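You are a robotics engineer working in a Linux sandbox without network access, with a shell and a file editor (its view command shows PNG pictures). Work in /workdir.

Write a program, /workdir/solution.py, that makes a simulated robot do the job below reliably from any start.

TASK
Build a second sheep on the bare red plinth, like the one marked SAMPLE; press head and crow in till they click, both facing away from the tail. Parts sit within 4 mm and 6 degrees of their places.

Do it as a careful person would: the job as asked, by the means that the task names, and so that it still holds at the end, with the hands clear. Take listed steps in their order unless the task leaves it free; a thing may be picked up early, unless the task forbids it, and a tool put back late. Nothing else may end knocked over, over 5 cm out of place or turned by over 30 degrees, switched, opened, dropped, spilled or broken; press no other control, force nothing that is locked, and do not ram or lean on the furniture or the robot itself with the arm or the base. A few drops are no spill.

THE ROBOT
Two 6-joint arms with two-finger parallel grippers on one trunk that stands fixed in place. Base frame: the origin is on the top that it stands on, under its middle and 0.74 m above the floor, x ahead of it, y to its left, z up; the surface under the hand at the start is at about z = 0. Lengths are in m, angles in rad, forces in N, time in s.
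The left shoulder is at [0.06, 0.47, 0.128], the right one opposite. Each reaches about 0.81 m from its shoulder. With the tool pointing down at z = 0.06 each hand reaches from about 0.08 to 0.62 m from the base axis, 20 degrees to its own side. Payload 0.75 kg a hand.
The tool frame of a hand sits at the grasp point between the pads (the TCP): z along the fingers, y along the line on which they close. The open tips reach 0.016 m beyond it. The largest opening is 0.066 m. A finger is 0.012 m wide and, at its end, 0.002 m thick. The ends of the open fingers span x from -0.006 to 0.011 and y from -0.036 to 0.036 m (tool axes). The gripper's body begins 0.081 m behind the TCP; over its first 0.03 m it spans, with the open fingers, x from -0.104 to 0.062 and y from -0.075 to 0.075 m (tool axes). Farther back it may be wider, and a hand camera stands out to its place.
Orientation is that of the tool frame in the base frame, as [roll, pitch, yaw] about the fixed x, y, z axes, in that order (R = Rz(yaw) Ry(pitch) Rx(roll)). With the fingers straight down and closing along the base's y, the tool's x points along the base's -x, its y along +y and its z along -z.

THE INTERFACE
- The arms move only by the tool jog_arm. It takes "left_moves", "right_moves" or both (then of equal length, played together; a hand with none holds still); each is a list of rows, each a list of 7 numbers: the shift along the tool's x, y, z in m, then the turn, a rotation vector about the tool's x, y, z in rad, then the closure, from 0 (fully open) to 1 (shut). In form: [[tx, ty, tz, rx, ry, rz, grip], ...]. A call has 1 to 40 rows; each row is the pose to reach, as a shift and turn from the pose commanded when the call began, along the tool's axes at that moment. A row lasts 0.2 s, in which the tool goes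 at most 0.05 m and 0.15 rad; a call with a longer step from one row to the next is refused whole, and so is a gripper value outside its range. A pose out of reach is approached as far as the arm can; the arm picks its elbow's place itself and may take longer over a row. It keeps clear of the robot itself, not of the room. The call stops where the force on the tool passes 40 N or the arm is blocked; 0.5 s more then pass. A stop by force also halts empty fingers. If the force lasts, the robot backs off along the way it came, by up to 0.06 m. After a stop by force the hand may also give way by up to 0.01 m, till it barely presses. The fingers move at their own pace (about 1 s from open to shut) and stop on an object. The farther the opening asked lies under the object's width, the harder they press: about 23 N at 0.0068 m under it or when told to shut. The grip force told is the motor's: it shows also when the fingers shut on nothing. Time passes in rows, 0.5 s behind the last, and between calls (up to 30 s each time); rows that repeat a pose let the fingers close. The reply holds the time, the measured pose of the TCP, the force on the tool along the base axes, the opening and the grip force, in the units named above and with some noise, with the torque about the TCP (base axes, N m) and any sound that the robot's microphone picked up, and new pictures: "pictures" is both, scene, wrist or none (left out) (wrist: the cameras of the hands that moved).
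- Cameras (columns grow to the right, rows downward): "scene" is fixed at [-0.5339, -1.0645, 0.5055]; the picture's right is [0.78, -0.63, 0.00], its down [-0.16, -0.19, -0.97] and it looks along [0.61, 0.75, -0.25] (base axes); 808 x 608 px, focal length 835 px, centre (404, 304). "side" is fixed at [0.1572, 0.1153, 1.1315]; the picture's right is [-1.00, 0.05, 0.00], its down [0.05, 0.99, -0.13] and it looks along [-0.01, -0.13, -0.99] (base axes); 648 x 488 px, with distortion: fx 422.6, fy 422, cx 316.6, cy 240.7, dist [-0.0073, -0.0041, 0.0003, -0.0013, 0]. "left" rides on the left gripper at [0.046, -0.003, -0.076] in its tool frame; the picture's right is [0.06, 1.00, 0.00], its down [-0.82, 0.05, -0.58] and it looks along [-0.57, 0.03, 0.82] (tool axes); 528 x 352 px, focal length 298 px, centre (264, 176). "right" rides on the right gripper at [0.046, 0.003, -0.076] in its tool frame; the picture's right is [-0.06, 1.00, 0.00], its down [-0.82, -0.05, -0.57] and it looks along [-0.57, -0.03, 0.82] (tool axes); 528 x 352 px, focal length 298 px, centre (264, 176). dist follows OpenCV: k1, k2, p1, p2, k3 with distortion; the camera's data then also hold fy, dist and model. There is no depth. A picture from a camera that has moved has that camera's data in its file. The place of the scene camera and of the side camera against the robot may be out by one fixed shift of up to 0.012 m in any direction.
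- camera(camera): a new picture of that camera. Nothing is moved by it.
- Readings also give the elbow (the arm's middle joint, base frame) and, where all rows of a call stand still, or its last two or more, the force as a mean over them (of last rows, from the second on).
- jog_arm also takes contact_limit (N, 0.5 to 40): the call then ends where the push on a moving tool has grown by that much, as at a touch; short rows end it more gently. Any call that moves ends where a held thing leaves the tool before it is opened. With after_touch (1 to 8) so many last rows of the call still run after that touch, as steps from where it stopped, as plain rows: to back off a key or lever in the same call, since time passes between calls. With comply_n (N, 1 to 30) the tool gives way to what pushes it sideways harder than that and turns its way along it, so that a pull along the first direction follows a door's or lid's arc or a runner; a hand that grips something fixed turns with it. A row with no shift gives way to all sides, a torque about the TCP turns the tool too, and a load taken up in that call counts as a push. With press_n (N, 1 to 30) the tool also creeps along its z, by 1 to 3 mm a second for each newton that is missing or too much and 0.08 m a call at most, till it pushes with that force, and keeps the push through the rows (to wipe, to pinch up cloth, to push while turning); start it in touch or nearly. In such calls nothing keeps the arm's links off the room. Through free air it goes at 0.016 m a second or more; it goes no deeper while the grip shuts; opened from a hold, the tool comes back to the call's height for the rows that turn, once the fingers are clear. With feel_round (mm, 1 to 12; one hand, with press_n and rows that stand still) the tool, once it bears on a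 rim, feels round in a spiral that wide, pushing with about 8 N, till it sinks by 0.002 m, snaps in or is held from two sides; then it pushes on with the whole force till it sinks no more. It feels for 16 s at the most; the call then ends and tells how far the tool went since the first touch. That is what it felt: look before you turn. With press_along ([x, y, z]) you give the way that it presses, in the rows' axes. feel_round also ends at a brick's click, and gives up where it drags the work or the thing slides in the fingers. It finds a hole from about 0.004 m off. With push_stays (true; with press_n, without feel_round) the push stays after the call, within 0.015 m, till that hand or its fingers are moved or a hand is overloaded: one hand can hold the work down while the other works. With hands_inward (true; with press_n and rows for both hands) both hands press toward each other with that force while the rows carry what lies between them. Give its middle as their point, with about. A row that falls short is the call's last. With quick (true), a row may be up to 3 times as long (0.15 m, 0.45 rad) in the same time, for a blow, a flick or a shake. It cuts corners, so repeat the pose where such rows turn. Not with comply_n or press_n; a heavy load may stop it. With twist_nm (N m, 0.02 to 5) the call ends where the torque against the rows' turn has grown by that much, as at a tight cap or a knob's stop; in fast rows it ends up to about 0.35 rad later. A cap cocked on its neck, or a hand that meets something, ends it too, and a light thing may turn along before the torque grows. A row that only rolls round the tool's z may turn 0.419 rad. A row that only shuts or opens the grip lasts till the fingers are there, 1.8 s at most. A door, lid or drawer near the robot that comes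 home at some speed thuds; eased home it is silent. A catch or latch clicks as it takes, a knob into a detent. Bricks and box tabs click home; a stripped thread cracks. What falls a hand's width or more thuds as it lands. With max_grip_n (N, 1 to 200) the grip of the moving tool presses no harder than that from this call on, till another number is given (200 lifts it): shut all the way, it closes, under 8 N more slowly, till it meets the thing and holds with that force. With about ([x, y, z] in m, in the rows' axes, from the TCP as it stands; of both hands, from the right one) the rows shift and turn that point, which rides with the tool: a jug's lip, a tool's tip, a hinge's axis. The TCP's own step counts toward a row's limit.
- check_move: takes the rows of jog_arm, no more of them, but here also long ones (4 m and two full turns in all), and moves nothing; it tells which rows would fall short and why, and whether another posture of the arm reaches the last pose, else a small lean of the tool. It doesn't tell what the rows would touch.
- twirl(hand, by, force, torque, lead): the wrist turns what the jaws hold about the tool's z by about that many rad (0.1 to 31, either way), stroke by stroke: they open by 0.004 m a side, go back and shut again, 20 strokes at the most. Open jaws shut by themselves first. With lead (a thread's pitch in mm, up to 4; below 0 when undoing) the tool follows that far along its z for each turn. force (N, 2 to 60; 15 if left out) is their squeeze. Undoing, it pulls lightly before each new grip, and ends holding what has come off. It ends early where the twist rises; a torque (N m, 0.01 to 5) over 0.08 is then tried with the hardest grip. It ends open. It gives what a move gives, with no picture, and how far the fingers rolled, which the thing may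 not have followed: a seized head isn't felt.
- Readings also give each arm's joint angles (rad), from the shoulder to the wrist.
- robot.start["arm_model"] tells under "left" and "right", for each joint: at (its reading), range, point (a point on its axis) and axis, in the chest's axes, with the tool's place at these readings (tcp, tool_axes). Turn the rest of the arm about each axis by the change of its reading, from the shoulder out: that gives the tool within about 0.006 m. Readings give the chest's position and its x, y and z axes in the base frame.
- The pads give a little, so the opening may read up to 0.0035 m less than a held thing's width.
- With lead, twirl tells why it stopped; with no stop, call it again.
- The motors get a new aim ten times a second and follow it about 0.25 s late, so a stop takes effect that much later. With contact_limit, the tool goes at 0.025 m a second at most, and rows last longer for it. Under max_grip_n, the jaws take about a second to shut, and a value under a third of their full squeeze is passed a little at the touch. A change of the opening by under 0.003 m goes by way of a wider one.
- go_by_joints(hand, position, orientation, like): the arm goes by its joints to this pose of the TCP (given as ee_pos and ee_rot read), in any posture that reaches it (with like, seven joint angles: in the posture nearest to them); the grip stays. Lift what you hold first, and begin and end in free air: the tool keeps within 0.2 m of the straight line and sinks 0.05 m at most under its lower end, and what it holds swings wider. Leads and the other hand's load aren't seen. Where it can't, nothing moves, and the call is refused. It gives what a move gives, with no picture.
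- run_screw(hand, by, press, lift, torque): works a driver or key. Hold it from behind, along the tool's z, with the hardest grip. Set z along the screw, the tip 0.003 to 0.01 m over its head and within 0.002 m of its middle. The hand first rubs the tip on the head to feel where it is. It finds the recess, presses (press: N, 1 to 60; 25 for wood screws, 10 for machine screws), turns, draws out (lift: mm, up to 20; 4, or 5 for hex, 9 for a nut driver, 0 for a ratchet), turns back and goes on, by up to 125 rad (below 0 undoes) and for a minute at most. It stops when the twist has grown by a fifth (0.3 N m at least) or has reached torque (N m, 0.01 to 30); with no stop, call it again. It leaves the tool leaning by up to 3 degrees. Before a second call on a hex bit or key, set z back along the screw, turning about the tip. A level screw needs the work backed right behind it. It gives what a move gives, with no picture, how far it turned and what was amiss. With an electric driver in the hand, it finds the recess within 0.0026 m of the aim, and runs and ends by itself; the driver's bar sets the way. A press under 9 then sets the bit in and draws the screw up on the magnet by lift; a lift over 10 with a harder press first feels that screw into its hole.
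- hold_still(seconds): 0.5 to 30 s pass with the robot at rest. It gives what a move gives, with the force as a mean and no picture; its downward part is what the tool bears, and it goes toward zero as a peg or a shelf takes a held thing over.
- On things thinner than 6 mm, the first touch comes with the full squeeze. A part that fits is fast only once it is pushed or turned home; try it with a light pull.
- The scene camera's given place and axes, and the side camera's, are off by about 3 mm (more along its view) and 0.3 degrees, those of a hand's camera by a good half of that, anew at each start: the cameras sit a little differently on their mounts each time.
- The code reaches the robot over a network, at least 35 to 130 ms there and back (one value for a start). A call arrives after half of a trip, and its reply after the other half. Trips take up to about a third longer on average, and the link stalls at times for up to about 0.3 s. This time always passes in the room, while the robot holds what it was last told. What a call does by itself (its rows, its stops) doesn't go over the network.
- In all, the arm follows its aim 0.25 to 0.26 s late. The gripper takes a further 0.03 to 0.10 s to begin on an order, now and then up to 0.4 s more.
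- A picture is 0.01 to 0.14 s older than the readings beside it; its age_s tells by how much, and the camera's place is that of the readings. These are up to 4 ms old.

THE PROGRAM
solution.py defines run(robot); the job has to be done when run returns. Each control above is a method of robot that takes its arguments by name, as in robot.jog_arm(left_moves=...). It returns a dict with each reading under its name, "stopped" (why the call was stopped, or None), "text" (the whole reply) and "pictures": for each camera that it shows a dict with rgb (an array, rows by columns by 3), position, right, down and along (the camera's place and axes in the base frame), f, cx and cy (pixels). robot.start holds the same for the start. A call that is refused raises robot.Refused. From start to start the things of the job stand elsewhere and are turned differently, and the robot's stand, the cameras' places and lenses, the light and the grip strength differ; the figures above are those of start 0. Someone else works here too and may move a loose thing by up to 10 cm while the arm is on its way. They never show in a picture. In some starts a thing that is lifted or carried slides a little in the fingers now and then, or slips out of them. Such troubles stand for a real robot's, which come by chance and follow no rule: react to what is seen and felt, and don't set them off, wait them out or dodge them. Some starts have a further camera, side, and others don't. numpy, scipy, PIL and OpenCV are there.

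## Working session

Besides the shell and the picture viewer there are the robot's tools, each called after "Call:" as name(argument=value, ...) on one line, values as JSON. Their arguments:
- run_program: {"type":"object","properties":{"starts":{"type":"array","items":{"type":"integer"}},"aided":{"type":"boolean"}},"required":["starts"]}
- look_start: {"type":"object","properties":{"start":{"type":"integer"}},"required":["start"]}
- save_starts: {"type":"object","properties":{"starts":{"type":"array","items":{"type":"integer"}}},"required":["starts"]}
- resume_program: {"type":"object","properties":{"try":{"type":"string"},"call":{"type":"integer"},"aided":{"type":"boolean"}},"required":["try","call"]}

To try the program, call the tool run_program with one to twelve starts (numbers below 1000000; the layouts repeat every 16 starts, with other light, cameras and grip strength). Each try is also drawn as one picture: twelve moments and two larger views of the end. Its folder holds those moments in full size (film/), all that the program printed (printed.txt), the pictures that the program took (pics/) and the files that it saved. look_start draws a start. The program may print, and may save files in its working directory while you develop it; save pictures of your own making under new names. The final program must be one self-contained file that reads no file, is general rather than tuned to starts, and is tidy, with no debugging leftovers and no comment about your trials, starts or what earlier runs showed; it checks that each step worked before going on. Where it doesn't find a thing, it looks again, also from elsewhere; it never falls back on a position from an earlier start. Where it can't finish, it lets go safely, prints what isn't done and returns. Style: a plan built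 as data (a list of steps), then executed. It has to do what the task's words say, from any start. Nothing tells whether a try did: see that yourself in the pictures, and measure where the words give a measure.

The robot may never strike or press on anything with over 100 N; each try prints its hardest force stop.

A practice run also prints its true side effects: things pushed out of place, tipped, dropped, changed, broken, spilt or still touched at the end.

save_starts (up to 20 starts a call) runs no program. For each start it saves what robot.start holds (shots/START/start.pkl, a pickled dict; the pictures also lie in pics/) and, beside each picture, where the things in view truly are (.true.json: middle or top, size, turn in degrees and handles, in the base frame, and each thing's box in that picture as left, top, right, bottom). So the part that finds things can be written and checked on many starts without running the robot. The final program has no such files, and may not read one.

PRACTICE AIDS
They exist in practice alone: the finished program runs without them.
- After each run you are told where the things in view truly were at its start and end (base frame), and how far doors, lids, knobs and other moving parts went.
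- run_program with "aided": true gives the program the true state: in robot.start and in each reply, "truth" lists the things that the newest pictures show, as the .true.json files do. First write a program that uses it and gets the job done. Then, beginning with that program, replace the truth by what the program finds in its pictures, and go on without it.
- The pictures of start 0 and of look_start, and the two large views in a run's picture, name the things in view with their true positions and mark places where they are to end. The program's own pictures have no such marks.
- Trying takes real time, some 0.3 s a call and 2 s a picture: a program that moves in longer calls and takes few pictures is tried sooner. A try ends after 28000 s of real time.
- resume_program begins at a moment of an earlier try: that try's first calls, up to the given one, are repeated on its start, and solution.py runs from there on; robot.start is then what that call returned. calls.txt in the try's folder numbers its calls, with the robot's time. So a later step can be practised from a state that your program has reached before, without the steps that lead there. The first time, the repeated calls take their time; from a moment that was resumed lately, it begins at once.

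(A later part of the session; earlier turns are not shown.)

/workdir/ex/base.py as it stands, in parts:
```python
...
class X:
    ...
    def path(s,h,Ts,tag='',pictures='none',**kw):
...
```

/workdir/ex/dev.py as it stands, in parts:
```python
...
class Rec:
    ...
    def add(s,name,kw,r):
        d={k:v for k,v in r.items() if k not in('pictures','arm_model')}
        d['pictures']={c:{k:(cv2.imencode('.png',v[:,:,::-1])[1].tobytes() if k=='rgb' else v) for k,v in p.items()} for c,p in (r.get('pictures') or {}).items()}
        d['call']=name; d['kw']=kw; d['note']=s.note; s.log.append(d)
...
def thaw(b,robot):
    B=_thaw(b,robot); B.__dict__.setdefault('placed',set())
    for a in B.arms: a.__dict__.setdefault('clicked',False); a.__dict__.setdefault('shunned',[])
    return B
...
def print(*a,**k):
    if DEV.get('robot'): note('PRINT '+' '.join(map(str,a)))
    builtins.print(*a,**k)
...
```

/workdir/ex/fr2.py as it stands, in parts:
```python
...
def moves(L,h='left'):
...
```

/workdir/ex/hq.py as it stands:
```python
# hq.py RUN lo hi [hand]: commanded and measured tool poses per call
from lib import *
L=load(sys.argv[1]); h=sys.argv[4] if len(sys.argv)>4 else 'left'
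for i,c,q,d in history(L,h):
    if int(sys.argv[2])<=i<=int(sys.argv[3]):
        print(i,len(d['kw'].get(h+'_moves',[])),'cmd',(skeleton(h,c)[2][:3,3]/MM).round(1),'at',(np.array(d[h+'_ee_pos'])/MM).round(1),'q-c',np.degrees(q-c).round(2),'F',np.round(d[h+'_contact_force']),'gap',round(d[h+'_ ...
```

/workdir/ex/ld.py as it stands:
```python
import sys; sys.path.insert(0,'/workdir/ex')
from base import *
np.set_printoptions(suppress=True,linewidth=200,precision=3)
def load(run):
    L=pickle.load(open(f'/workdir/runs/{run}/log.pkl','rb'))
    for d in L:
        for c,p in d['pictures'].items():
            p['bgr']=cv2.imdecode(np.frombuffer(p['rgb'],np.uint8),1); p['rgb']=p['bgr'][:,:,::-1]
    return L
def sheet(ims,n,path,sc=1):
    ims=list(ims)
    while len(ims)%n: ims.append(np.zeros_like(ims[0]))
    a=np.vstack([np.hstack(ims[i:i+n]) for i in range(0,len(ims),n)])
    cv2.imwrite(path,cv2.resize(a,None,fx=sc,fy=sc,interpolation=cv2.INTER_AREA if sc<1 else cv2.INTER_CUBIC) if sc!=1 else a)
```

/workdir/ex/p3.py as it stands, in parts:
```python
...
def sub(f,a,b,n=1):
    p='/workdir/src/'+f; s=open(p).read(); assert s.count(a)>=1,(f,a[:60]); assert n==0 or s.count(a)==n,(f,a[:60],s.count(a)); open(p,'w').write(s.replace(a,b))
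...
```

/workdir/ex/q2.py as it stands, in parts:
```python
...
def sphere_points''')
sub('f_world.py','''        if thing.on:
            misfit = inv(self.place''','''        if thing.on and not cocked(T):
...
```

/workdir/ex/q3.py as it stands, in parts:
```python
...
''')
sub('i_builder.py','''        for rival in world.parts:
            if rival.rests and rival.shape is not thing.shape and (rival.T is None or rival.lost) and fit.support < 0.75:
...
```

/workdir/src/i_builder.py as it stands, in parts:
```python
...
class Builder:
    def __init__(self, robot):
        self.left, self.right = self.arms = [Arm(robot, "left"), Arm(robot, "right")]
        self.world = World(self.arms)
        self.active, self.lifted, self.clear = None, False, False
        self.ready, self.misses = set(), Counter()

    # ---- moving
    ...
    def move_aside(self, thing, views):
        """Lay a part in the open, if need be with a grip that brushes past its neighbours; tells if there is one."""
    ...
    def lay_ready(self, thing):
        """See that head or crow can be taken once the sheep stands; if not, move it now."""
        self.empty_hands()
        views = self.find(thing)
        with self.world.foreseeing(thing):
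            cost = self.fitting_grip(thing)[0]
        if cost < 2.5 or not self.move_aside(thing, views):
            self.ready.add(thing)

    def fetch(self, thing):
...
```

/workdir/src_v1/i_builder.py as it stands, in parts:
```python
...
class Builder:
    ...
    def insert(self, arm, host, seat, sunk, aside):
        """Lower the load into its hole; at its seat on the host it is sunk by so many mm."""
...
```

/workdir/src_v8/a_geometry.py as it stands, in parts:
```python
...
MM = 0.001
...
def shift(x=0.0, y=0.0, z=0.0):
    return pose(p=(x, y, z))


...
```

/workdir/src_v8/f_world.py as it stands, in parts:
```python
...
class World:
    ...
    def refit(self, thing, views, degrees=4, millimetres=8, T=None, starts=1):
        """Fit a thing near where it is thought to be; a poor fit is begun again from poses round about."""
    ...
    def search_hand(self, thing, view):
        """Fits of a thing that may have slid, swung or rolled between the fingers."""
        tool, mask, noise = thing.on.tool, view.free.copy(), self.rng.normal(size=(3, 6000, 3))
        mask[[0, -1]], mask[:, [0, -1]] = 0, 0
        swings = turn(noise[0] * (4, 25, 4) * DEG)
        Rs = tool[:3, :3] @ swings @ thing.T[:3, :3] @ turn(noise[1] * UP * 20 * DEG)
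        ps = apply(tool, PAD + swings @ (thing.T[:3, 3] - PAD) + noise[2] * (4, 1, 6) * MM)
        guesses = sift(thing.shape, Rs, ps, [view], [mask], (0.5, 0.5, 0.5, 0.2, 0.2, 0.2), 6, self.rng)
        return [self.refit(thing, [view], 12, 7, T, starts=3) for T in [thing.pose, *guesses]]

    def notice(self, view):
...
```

```bash
cd /workdir; ls runs/024_start75 runs/024_start81; cut -c1-170 runs/024_start81/trace.txt | grep -v 'leg' | head -150
```

```text
runs/024_start75:
calls.txt
checks.pkl
film
film.png
log.pkl
pics
printed.txt
solution.py
trace.txt

runs/024_start81:
calls.txt
checks.pkl
film
film.png
log.pkl
pics
printed.txt
solution.py
trace.txt
c0 --- 0 lift the arms (call 0)
c7 --- 1 find the things (call 7)
c9 search rack s=0.86/130 m=0.86 at [229. 249.  14.] tilt 0
c11 search sample s=0.83/224 m=0.91 at [553.  71.  97.] tilt 0
c13 search plinth s=0.87/52 m=0.45 at [185.  51.  20.] tilt 0
c20 search block s=0.75/58 m=0.67 at [ 244. -128.   12.] tilt 0
c20 search lantern s=0.90/75 m=0.90 at [ 253. -350.  114.] tilt 0
c20 search crow s=0.72/49 m=0.80 at [ 303. -192.   14.] tilt 87
c35 search body s=0.85/119 m=0.79 at [260. 397.  30.] tilt 0
c35 --- 2 lay the head ready (call 35)
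c38 search head -
c40 search head -
c42 search head -
c44 search head -
c46 search head s=0.50/17 m=0.49 at [254. -82.  38.] tilt 25
c50 search head -
c52 search head -
c54 search block -
c54 search head -
c57 search head -
c59 search head -
c62 search head -
c64 search head -
c66 search head -
c69 search head -
c71 search head -
c71 PRINT lay the head ready: the head can't be found
c71 --- 3 recover (call 71)
c72 --- 4 lay the head ready (call 72)
c74 search plinth -
c76 search block s=0.58/93 m=0.74 at [ 262. -120.   12.] tilt 0
c76 search head s=0.66/122 m=0.65 at [249. -67.  23.] tilt 132
c76 search crow -
c76 grip head 0.4s NONE
c76 grip head 10.8s left cost 2.27 w8/22 at [-1. -1. -8.] slope 100 tilt 32
c79 head s=0.63/154 m=0.62 [-0.1  0.2  0.1] [-0.6  1.  -0.4]
c85 head s=0.53/54 m=0.53 [1.8 1.1 2.4] [-1.3  0.   0.7]
c91 grasped head gap 6.7
c93 head* s=0.79/81 m=0.80 [-1.1  0.7 -0.2] [ 0.1  0.1 -0.4]
c95 head* s=0.86/86 m=0.86 [ 0.5 -0.1  0.5] [ 0.1  0.1 -0. ]
c101 lower goal -6 got -1.2 F[3. 0. 8.]
c105 --- 5 lay the head ready (call 105)
c109 search head s=0.78/151 m=0.77 at [371.  65.  13.] tilt 67
c109 grip head 0.9s left cost 1.07 w22/36 at [-1. -1.  9.] slope 70 tilt 12
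c109 --- 6 lay the crow ready (call 109)
c113 search crow s=0.72/162 m=0.79 at [ 312. -193.    8.] tilt 88
c113 grip crow 3.1s right cost 2.82 w16/30 at [ 0. -1.  4.] slope 75 tilt 13
c113 grip crow 1.5s right cost 1.86 w16/30 at [ 0. -1.  2.] slope 90 tilt 2
c117 crow s=0.68/247 m=0.72 [ 0.4  0.1 -0. ] [ 1.  -1.   0.4]
c123 crow s=0.67/136 m=0.74 [0.3 0.1 1.4] [ 0.4 -0.1  0.2]
c125 grasped crow gap 14.6
c127 crow* s=0.83/154 m=0.86 [-0.5  3.9  1.4] [-0.7  0.2 -0.2]
c129 crow* s=0.84/154 m=0.86 [-1.9 -1.5 -1.7] [-0.   0.3 -0.5]
c136 lower goal -6 got -2.5 F[ 5.  7. 14.]
c140 --- 7 lay the crow ready (call 140)
c142 search block s=0.58/52 m=0.68 at [ 260. -120.   12.] tilt 0
c144 search block s=0.62/52 m=0.60 at [ 258. -119.   12.] tilt 0
c144 search crow s=0.68/164 m=0.61 at [295. -10.   9.] tilt 87
c144 grip crow 1.6s left cost 1.16 w16/30 at [ 0. -1.  4.] slope 75 tilt 12
c148 rack s=0.90/128 m=0.89 [-0.1 -0.1  0. ] [-0.6  0.2  0.2]
c160 plinth s=0.91/99 m=0.77 [0.  0.  0.2] [-0.2  2.7  0.1]
c162 plinth s=0.89/90 m=0.74 [ 0.  0. -0.] [ 1.  -0.5  1.1]
c171 lower goal 14 got 13.7 F[ 2. -4.  5.]
c178 lower goal -1 got 0.7 F[ 1. -4. 12.]
c183 plinth s=0.92/116 m=0.71 [-0.   0.   0.1] [-0.4  0.4 -1. ]
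c186 rack s=0.91/213 m=0.91 [ 0.  -0.2 -0.4] [ 1.   1.1 -0.4]
c196 plinth s=0.92/129 m=0.83 [-0.  -0.  -0.2] [-1.  -0.  -0.2]
c198 plinth s=0.92/122 m=0.84 [0.  0.1 0.2] [ 1.2 -0.3  1. ]
c206 lower goal 14 got 13.9 F[ 2. -2.  5.]
c214 lower goal -1 got -0.0 F[ 1. -3. 11.]
c219 plinth s=0.95/169 m=0.78 [-0.  -0.1  0.1] [-0.3  0.3 -0.8]
c222 rack s=0.88/128 m=0.77 [ 0.  -0.1  0.1] [ 1.5 -0.4  0. ]
c233 plinth s=0.95/174 m=0.79 [ 0.1 -0.1 -0. ] [-0.   0.3  0.3]
c235 plinth s=0.92/186 m=0.68 [-0.1 -0.   0.1] [ 0.8 -0.7  1. ]
c244 lower goal 14 got 13.3 F[ 1. -1.  5.]
c251 lower goal -1 got -1.0 F[ 1. -2.  7.]
c256 plinth s=0.91/174 m=0.55 [ 0.   0.1 -0.1] [-0.8  0.3 -0.9]
c259 rack s=0.91/147 m=0.85 [-0.  -0.  -0.3] [1.1 1.1 0.2]
c270 plinth s=0.86/81 m=0.00 [ 0.  -0.1  0.4] [-0.6  1.  -0.2]
c272 plinth s=0.89/115 m=0.67 [-0.  -0.  -0.1] [ 1.2 -0.3  1.3]
c281 lower goal 14 got 13.0 F[-0. -1.  4.]
c288 lower goal -1 got -0.5 F[ 0. -1.  8.]
c293 plinth s=0.89/149 m=0.14 [-0.   0.  -0.3] [-0.4 -0.2 -0.8]
c293 --- 12 put the body in place (call 293)
c293 grip body 0.1s left cost 0.83 w57/66 at [ 0.  0. 35.] slope 0 tilt 0
c296 body s=0.86/151 m=0.85 [ 0.1 -0.   0. ] [ 1.4  1.  -0.9]
c301 body s=0.72/132 m=0.92 [-0.1 -0.2 -0. ] [ 0.3 -0.9  0.3]
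c303 grasped body gap 55.1
c305 body* s=0.60/104 m=0.92 [ 0.9 -0.3 -0.2] [0.5 0.2 0.3]
c305 body* s=0.60/103 m=0.92 [ 0.9 -0.3 -0.2] [0.5 0.2 0.3]
c305 body* s=0.61/105 m=0.92 [ 1.  -0.4 -0.1] [0.6 0.3 0.4]
c305 body* s=0.03/4 m=0.00 [ -5.8 -39.1 -20.8] [26.2 -5.6 12.6]
c305 body* s=0.15/22 m=0.19 [ 8.  -4.5  3.8] [8.7 8.  5.5]
c305 body* s=0.07/6 m=0.00 [-19.  -71.4  -0.1] [32.7 -4.9 26.9]
c305 body* s=0.05/8 m=0.07 [ 5.  23.1 -0.2] [-12.3   3.5   7.9]
c305 body* s=0.16/25 m=0.21 [-19.8  48.8 -13.1] [-38.5  -3.5  30.7]
c307 plinth s=0.84/55 m=0.22 [-0.   0.   0.2] [-0.1 -0.6 -0.3]
c307 body* s=0.38/63 m=0.61 [-2.2  3.2  2.2] [-4.1 -1.5 -4.2]
c307 body* s=0.43/70 m=0.62 [-3.4  3.4  1. ] [-4.4 -2.  -4.3]
c307 body* s=0.16/25 m=0.12 [-5.  14.4  5.3] [-8.9 -5.   0.3]
c307 body* s=0.12/15 m=0.04 [  5.5 -31.7  -3.3] [19.1  1.4  6.6]
c309 body* s=0.11/17 m=0.09 [-0.1  9.5  3. ] [-6.3  0.1 -7.1]
c309 body* s=0.12/20 m=0.16 [-1.5  1.4 -1. ] [-0.9 -0.8 -0.1]
c309 body* s=0.38/59 m=0.34 [ 0.4 -2.6 -3.8] [ 4.4 -0.6 -8.9]
c309 body* s=0.22/34 m=0.00 [ 5.4 34.5  2.7] [-10.1   2.9  -5.3]
c309 body* s=0.09/15 m=0.00 [  7.  -24.5  -4.1] [ 8.3  3.7 -2.5]
c309 body* s=0.23/27 m=0.00 [-10.8 116.1 -11.7] [-29.9   3.6  49.5]
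c309 body* s=0.17/28 m=0.15 [-0.6 29.6 -1.2] [-18.3  -1.   -3.6]
c309 body* s=0.08/10 m=0.06 [-24.5  25.4 -25.8] [ -7.8 -14.    4.5]
c311 lower goal -6 got 12.8 F[-0.  0. 26.]
c315 PRINT put the body in place: the body can't be made out in the fingers
c315 --- 13 recover (call 315)
c316 --- 14 put the body in place (call 316)
c320 search body s=0.89/300 m=0.90 at [397. 238.  31.] tilt 0
c320 grip body 0.1s left cost 0.68 w57/66 at [ 0.  0. 35.] slope 0 tilt 0
c323 body s=0.88/461 m=0.95 [-0.1 -0.1  0.1] [ 0.1  0.3 -0.4]
c328 body s=0.73/136 m=0.92 [ 0.1  0.7 -0. ] [-1.1  0.1 -0. ]
c330 grasped body gap 54.9
c332 body* s=0.76/133 m=0.92 [-0.2  0.2 -0.2] [-0.3 -0.4  0.1]
c334 plinth s=0.86/62 m=0.11 [ 0.1 -0.   0. ] [-1.   1.9  0.2]
c334 body* s=0.72/126 m=0.92 [0.  0.1 0.2] [-0.1  0.1 -0. ]
c334 body* s=0.71/125 m=0.92 [0.  0.1 0.2] [-0.1  0.1 -0. ]
c334 body* s=0.11/14 m=0.00 [ 3.2 26.7  9.4] [-22.9  -1.2  11.1]
c334 body* s=0.74/130 m=0.92 [0.3 0.1 0.2] [-0.1  0.4 -0.1]
c334 body* s=0.20/18 m=0.00 [17.3 48.4  9.7] [-24.9   8.9  17. ]
c334 body* s=0.10/15 m=0.00 [-3.9 19.9 16.1] [ -6.    0.7 -16.5]
c334 body* s=0.20/28 m=0.00 [ 15.5 -31.1   8. ] [12.   9.5 -3.5]
c334 body* s=0.07/10 m=0.00 [-16.7  -9.3  52.5] [ 4.7 -9.2  1.1]
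c341 lower goal 9 got 8.5 F[ 1. -2.  3.]
c346 lower goal -1 got 1.0 F[ 2. -6. 13.]
c352 search plinth -
c352 plinth s=0.65/91 m=0.00 [-0.  -0.  -0.2] [-0.1 -1.8 -0.8]
c352 body s=0.94/189 m=0.82 [ 0.2 -0.3 -0.1] [-0.7  0.2  1.4]
c352 sits body [0. 0. 0.][0. 0. 0.] home=True
c352 --- 15 put the head in place (call 352)
c356 search head s=0.82/152 m=0.81 at [372.  64.  13.] tilt 67
c356 grip head 1.5s left cost 1.78 w22/36 at [-1. -1.  9.] slope 70 tilt 11
c359 head s=0.85/249 m=0.84 [ 0.1 -0.  -0.1] [-0.4  0.4 -0.1]
c364 head s=0.89/162 m=0.87 [-0.1 -0.  -0.1] [0.5 0.1 0.5]
c366 grasped head gap 20.3
c368 head* s=0.86/135 m=0.88 [ 0.5  1.3 -1. ] [0.1 0.2 0.2]
c370 plinth s=0.81/85 m=0.60 [ 0.   0.1 -1. ] [ 2.  -1.9  1.1]
c370 head* s=0.78/123 m=0.87 [ 0.1 -0.   0. ] [-0.   0.  -0.1]
c372 body s=0.58/56 m=0.76 [0.  0.1 0.7] [-0.3 -0.   0.9]
c372 head* s=0.83/130 m=0.89 [ 0. -0. -0.] [ 0.  0. -0.]
c381 lower goal 8 got 8.1 F[ 2. -0.  8.]
c383 lower goal 5.5 got 4.8 F[ 2. -0.  9.]
c388 body s=0.53/85 m=0.73 [-0.  -0.1 -0.4] [ 0.2 -0.4 -0.3]
c388 head s=0.81/69 m=0.82 [-0.5 -0.3  1. ] [-0.1  0.2 -0. ]
c388 sits head [-0.2 -0.   5.5][-0.2 -0.6 75.6] home=False
```

```bash
cd /workdir/ex; export OMP_NUM_THREADS=1; cat > mv.py <<'E'
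# mv.py RUN...: when things truly moved
from lib import *
for run_ in sys.argv[1:]:
    L=load(run_); last={}
    for i,d in enumerate(L):
        for t in d.get('truth') or []:
            n=t['name']
            if not any(k in n for k in ('plinth','sample','lantern','block')): continue
            p=np.r_[np.array(t['centre'])*1000,t['yaw']]
            if n in last and np.abs(p-last[n][1]).max()>1.1: print(run_,n,last[n][0],'->',i,(p-last[n][1]).round(1))
            last[n]=i,p
E
python mv.py $(cd ../runs; ls -d 024_* 021_*); python rp.py 024_start81 301 311 6 >/dev/null
```

```text
024_start75 red drilled plinth 33 -> 34 [-3.  1.  0. -1.]
```

View /workdir/v/a.png

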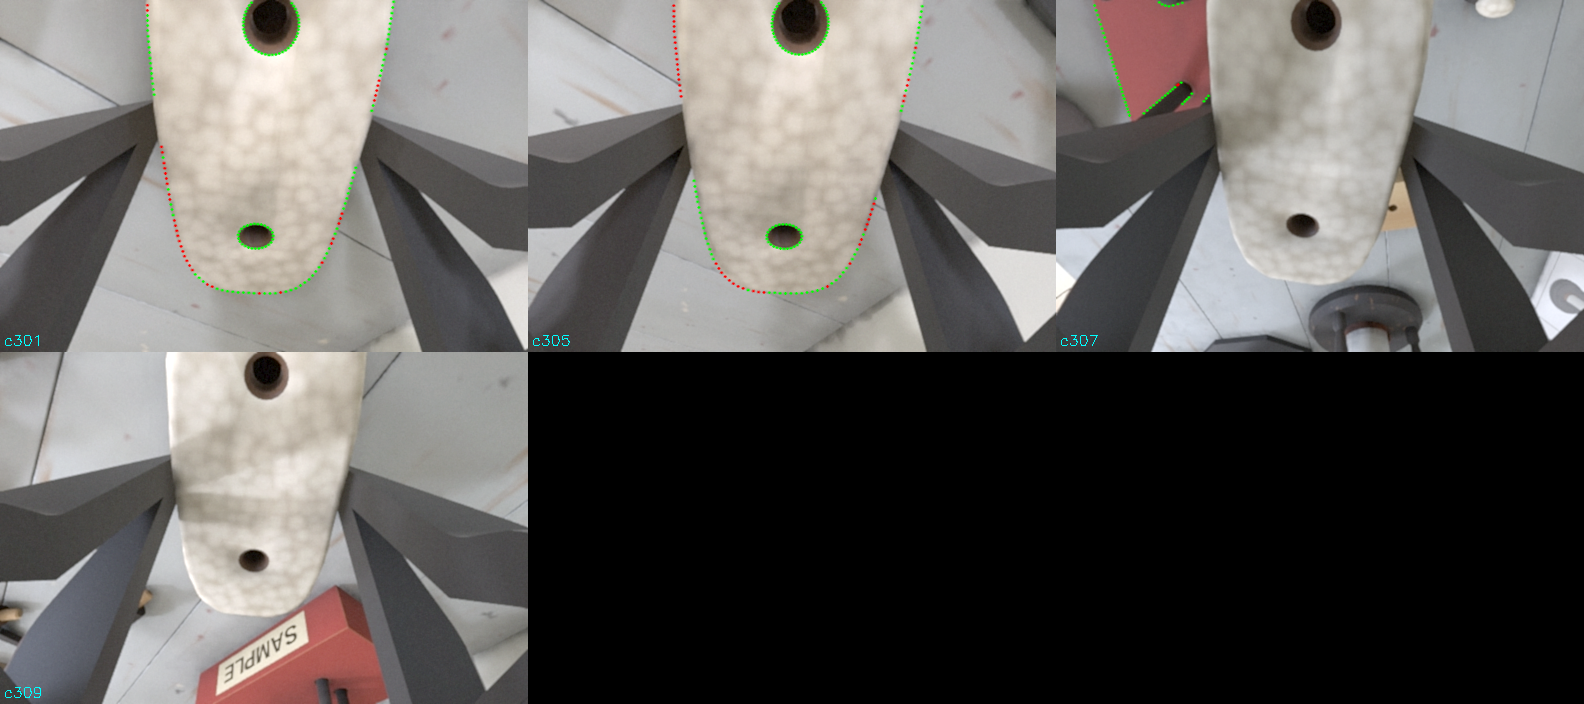

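```bash
cd /workdir/ex; export OMP_NUM_THREADS=1; python hq.py 024_start75 28 42 | cut -c1-200; python - <<'E'
from lib import *
L=load('024_start75')
for i,d in enumerate(L):
    for t in d.get('truth') or []:
        if 'plinth' in t['name'] and (i<60 or i>470): print(i,d['call'],t['centre'],t['yaw'])
E
```

```text
29 15 cmd [264.8   8.   77.7] at [264.8   9.   74.5] q-c [ 0.06  0.41 -0.12 -0.04  0.36 -0.35] F [0. 4. 2.] gap 66.0  
31 1 cmd [264.8   8.   77.7] at [264.8   8.9  73.4] q-c [ 0.08  0.6  -0.23 -0.1   0.44  0.05] F [-2.  7.  1.] gap 30.9  
32 5 cmd [272.1   0.9  43.9] at [270.4   1.7  41.5] q-c [-0.23  0.4  -0.33  0.35  0.78 -0.16] F [-1.  0.  3.] gap 30.9  
33 8 cmd [276.4  -5.4  41.8] at [273.8  -1.9  36. ] q-c [-0.06  0.25  0.6  -0.15  0.15  0.14] F [-6. 11.  1.] gap 30.9  
34 8 cmd [274.6  -4.   39.2] at [270.9  -0.5  34.4] q-c [-0.14  0.03  0.8  -0.22  0.02  0.26] F [-3.  8.  2.] gap 30.9  
35 8 cmd [274.8  -3.7  38.2] at [271.3   1.   31.6] q-c [-0.12  0.35  0.52 -0.02  0.66  0.17] F [-5. 10.  1.] gap 30.9  
36 8 cmd [274.8  -4.1  38.6] at [271.4   0.   32.3] q-c [-0.09  0.24  0.7  -0.22  0.24  0.39] F [-5. 11.  1.] gap 30.9  
38 8 cmd [271.4  -2.4  38.6] at [268.8   2.1  32.5] q-c [-0.13  0.3   0.51  0.28  0.52 -0.21] F [-6. 12.  1.] gap 30.9  
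39 1 cmd [270.9  -2.4  48.8] at [268.9   2.1  32.7] q-c [ 0.01  1.5   0.47 -0.01 -0.    0.03] F [-2.  1. -2.] gap 30.9  
40 1 cmd [270.9  -2.4  48.8] at [268.9   2.1  32.9] q-c [ 0.01  1.48  0.46 -0.01  0.03  0.03] F [0. 1. 1.] gap 20.4  
41 6 cmd [271.2  -1.3  99.6] at [268.8   3.6  70.3] q-c [-0.1   2.77  0.8   0.24 -0.22 -0.2 ] F [-0.  1. -8.] gap 20.4  
0 start [0.189, 0.092, 0.02] 90.0
1 go_by_joints [0.189, 0.092, 0.02] 90.0
2 jog_arm [0.189, 0.092, 0.02] 90.0
3 jog_arm [0.189, 0.092, 0.02] 90.0
4 go_by_joints [0.189, 0.092, 0.02] 90.0
5 jog_arm [0.189, 0.092, 0.02] 90.0
6 jog_arm [0.189, 0.092, 0.02] 90.0
7 jog_arm [0.189, 0.092, 0.02] 90.0
8 jog_arm [0.189, 0.092, 0.02] 90.0
9 camera [0.189, 0.092, 0.02] 90.0
10 jog_arm [0.189, 0.092, 0.02] 90.0
11 camera [0.189, 0.092, 0.02] 90.0
12 jog_arm [0.189, 0.092, 0.02] 90.0
13 camera [0.189, 0.092, 0.02] 90.0
14 jog_arm [0.189, 0.092, 0.02] 90.0
15 camera [0.189, 0.092, 0.02] 90.0
16 jog_arm [0.189, 0.092, 0.02] 90.0
17 camera [0.189, 0.092, 0.02] 90.0
18 jog_arm [0.189, 0.092, 0.02] 90.0
19 jog_arm [0.189, 0.092, 0.02] 90.0
20 camera [0.189, 0.092, 0.02] 90.0
21 jog_arm [0.189, 0.092, 0.02] 90.0
22 camera [0.189, 0.092, 0.02] 90.0
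23 jog_arm [0.189, 0.092, 0.02] 90.0
24 camera [0.189, 0.092, 0.02] 90.0
25 jog_arm [0.189, 0.092, 0.02] 90.0
26 camera [0.189, 0.092, 0.02] 90.0
27 jog_arm [0.189, 0.092, 0.02] 90.0
28 jog_arm [0.189, 0.092, 0.02] 90.0
29 jog_arm [0.189, 0.092, 0.02] 90.0
30 camera [0.189, 0.092, 0.02] 90.0
31 jog_arm [0.189, 0.092, 0.02] 90.0
32 jog_arm [0.189, 0.092, 0.02] 90.0
33 jog_arm [0.189, 0.092, 0.02] 89.0
34 jog_arm [0.186, 0.093, 0.02] 88.0
35 jog_arm [0.185, 0.093, 0.02] 88.0
36 jog_arm [0.185, 0.093, 0.02] 88.0
37 camera [0.185, 0.093, 0.02] 88.0
38 jog_arm [0.184, 0.094, 0.02] 87.0
39 jog_arm [0.184, 0.094, 0.02] 87.0
40 jog_arm [0.184, 0.094, 0.02] 87.0
41 jog_arm [0.184, 0.094, 0.02] 87.0
42 camera [0.184, 0.094, 0.02] 87.0
43 jog_arm [0.184, 0.094, 0.02] 87.0
44 camera [0.184, 0.094, 0.02] 87.0
45 jog_arm [0.184, 0.094, 0.02] 87.0
46 jog_arm [0.184, 0.094, 0.02] 87.0
47 jog_arm [0.184, 0.094, 0.02] 87.0
48 jog_arm [0.184, 0.094, 0.02] 87.0
49 jog_arm [0.184, 0.094, 0.02] 87.0
50 jog_arm [0.184, 0.094, 0.02] 87.0
51 jog_arm [0.184, 0.094, 0.02] 87.0
52 jog_arm [0.184, 0.094, 0.02] 87.0
53 jog_arm [0.184, 0.094, 0.02] 87.0
54 jog_arm [0.184, 0.094, 0.02] 87.0
55 jog_arm [0.184, 0.094, 0.02] 87.0
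56 camera [0.184, 0.094, 0.02] 87.0
57 jog_arm [0.184, 0.094, 0.02] 87.0
58 camera [0.184, 0.094, 0.02] 87.0
59 jog_arm [0.184, 0.094, 0.02] 87.0
471 jog_arm [0.184, 0.094, 0.02] 87.0
472 jog_arm [0.184, 0.094, 0.02] 87.0
473 jog_arm [0.184, 0.094, 0.02] 87.0
474 jog_arm [0.184, 0.094, 0.02] 87.0
475 jog_arm [0.184, 0.094, 0.02] 87.0
476 jog_arm [0.184, 0.094, 0.02] 87.0
477 jog_arm [0.184, 0.094, 0.02] 87.0
478 jog_arm [0.184, 0.094, 0.02] 87.0
479 jog_arm [0.184, 0.094, 0.02] 87.0
480 camera [0.184, 0.094, 0.02] 87.0
481 camera [0.184, 0.094, 0.02] 87.0
```

```bash
cd /workdir; export OMP_NUM_THREADS=1; cat > /tmp/p.py <<'E'
import sys; sys.path.insert(0,'/workdir/ex')
from p3 import *
sub('f_world.py','''        return [self.refit(thing, [view], 12, 7, T, starts=3) for T in [thing.pose, *guesses]]
''','''        slides = [tool @ shift(z=far * MM) @ thing.T for far in range(0, 21, 4)]
        return [self.refit(thing, [view], 12, 7, T, starts=3) for T in slides + guesses]
''')
sub('i_builder.py','''        if cost < 2.5 or not self.move_aside(thing, views):
            self.ready.add(thing)
''','''        if cost < 2.5 + 1.5 * self.moves[thing] or not self.move_aside(thing, views):
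            self.ready.add(thing)
        self.moves[thing] += 1
''')
sub('i_builder.py','''        self.ready, self.misses = set(), Counter()
''','''        self.ready, self.moves, self.misses = set(), Counter(), Counter()
''')
E
python /tmp/p.py; sed -i "s/B.__dict__.setdefault('placed',set())/B.__dict__.setdefault('moves',Counter())/" ex/dev.py; ./mk.sh; cd ex; python rp.py 024_start81 305 309 6
```

```text
2169 lines
c305 body* s=0.60/104 m=0.92 [ 0.9 -0.3 -0.2] [0.5 0.2 0.3]
c305 body* s=0.60/103 m=0.92 [ 0.9 -0.3 -0.2] [0.5 0.2 0.3]
c305 body* s=0.60/103 m=0.92 [ 0.8 -0.3 -0.2] [0.5 0.1 0.3]
c305 body* s=0.25/41 m=0.30 [-1.7 -2.7 -2.2] [ 4.5 -1.1 -2.6]
c305 body* s=0.23/36 m=0.23 [-2.6 -5.1 -3.1] [ 7.1 -1.4 -3.8]
c305 body* s=0.10/17 m=0.26 [ 0.3 -1.  -0. ] [ -0.5   0.1 -14.4]
c305 body* s=0.10/17 m=0.26 [ 0.3 -3.3  0. ] [  1.8   0.1 -18.6]
c305 body* s=0.61/105 m=0.92 [ 1.  -0.4 -0.1] [0.6 0.3 0.4]
c305 body* s=0.03/4 m=0.00 [ -5.8 -39.1 -20.8] [26.2 -5.6 12.6]
c305 body* s=0.09/12 m=0.02 [-3.7 28.5 -9. ] [-13.    0.8  11.5]
c305 body* s=0.09/11 m=0.08 [-27.3 -92.1   6.8] [37.4 -2.6 47.6]
c305 body* s=0.05/7 m=0.03 [15.1 15.5 27.3] [-6.6  7.2  9.9]
c305 body* s=0.03/4 m=0.00 [-22.3  60.8 -23.1] [-29.6  -3.7  35.4]
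c307 plinth s=0.84/55 m=0.22 [-0.   0.   0.2] [-0.1 -0.6 -0.3]
c307 body* s=0.45/71 m=0.70 [-3.7  0.9 -0.2] [-1.7 -1.6 -4.7]
c307 body* s=0.43/70 m=0.62 [-3.4  3.4  1. ] [-4.4 -2.  -4.3]
c307 body* s=0.61/99 m=0.90 [-4.9  0.8 -0.7] [-1.7 -2.5 -5. ]
c307 body* s=0.61/98 m=0.90 [-4.8  0.9 -0.7] [-1.7 -2.4 -5.1]
c307 body* s=0.30/45 m=0.23 [-0.8  0.   0.4] [ 0.6  0.1 -6.6]
c307 body* s=0.17/28 m=0.21 [1.  6.4 0.1] [ -7.4   0.2 -12.1]
c307 body* s=0.16/25 m=0.17 [0.8 5.2 0.9] [ -4.5  -0.  -12.4]
c307 body* s=0.11/18 m=0.17 [-0.5  0.9  9.6] [ 0.3 -2.9 -5.6]
c307 body* s=0.12/15 m=0.04 [  5.5 -31.7  -3.3] [19.1  1.4  6.6]
c308 lower goal 9 got -47.5 F[11. -7. -2.]
c308 lower goal -1 got -47.5 F[11. -7. -2.]
```

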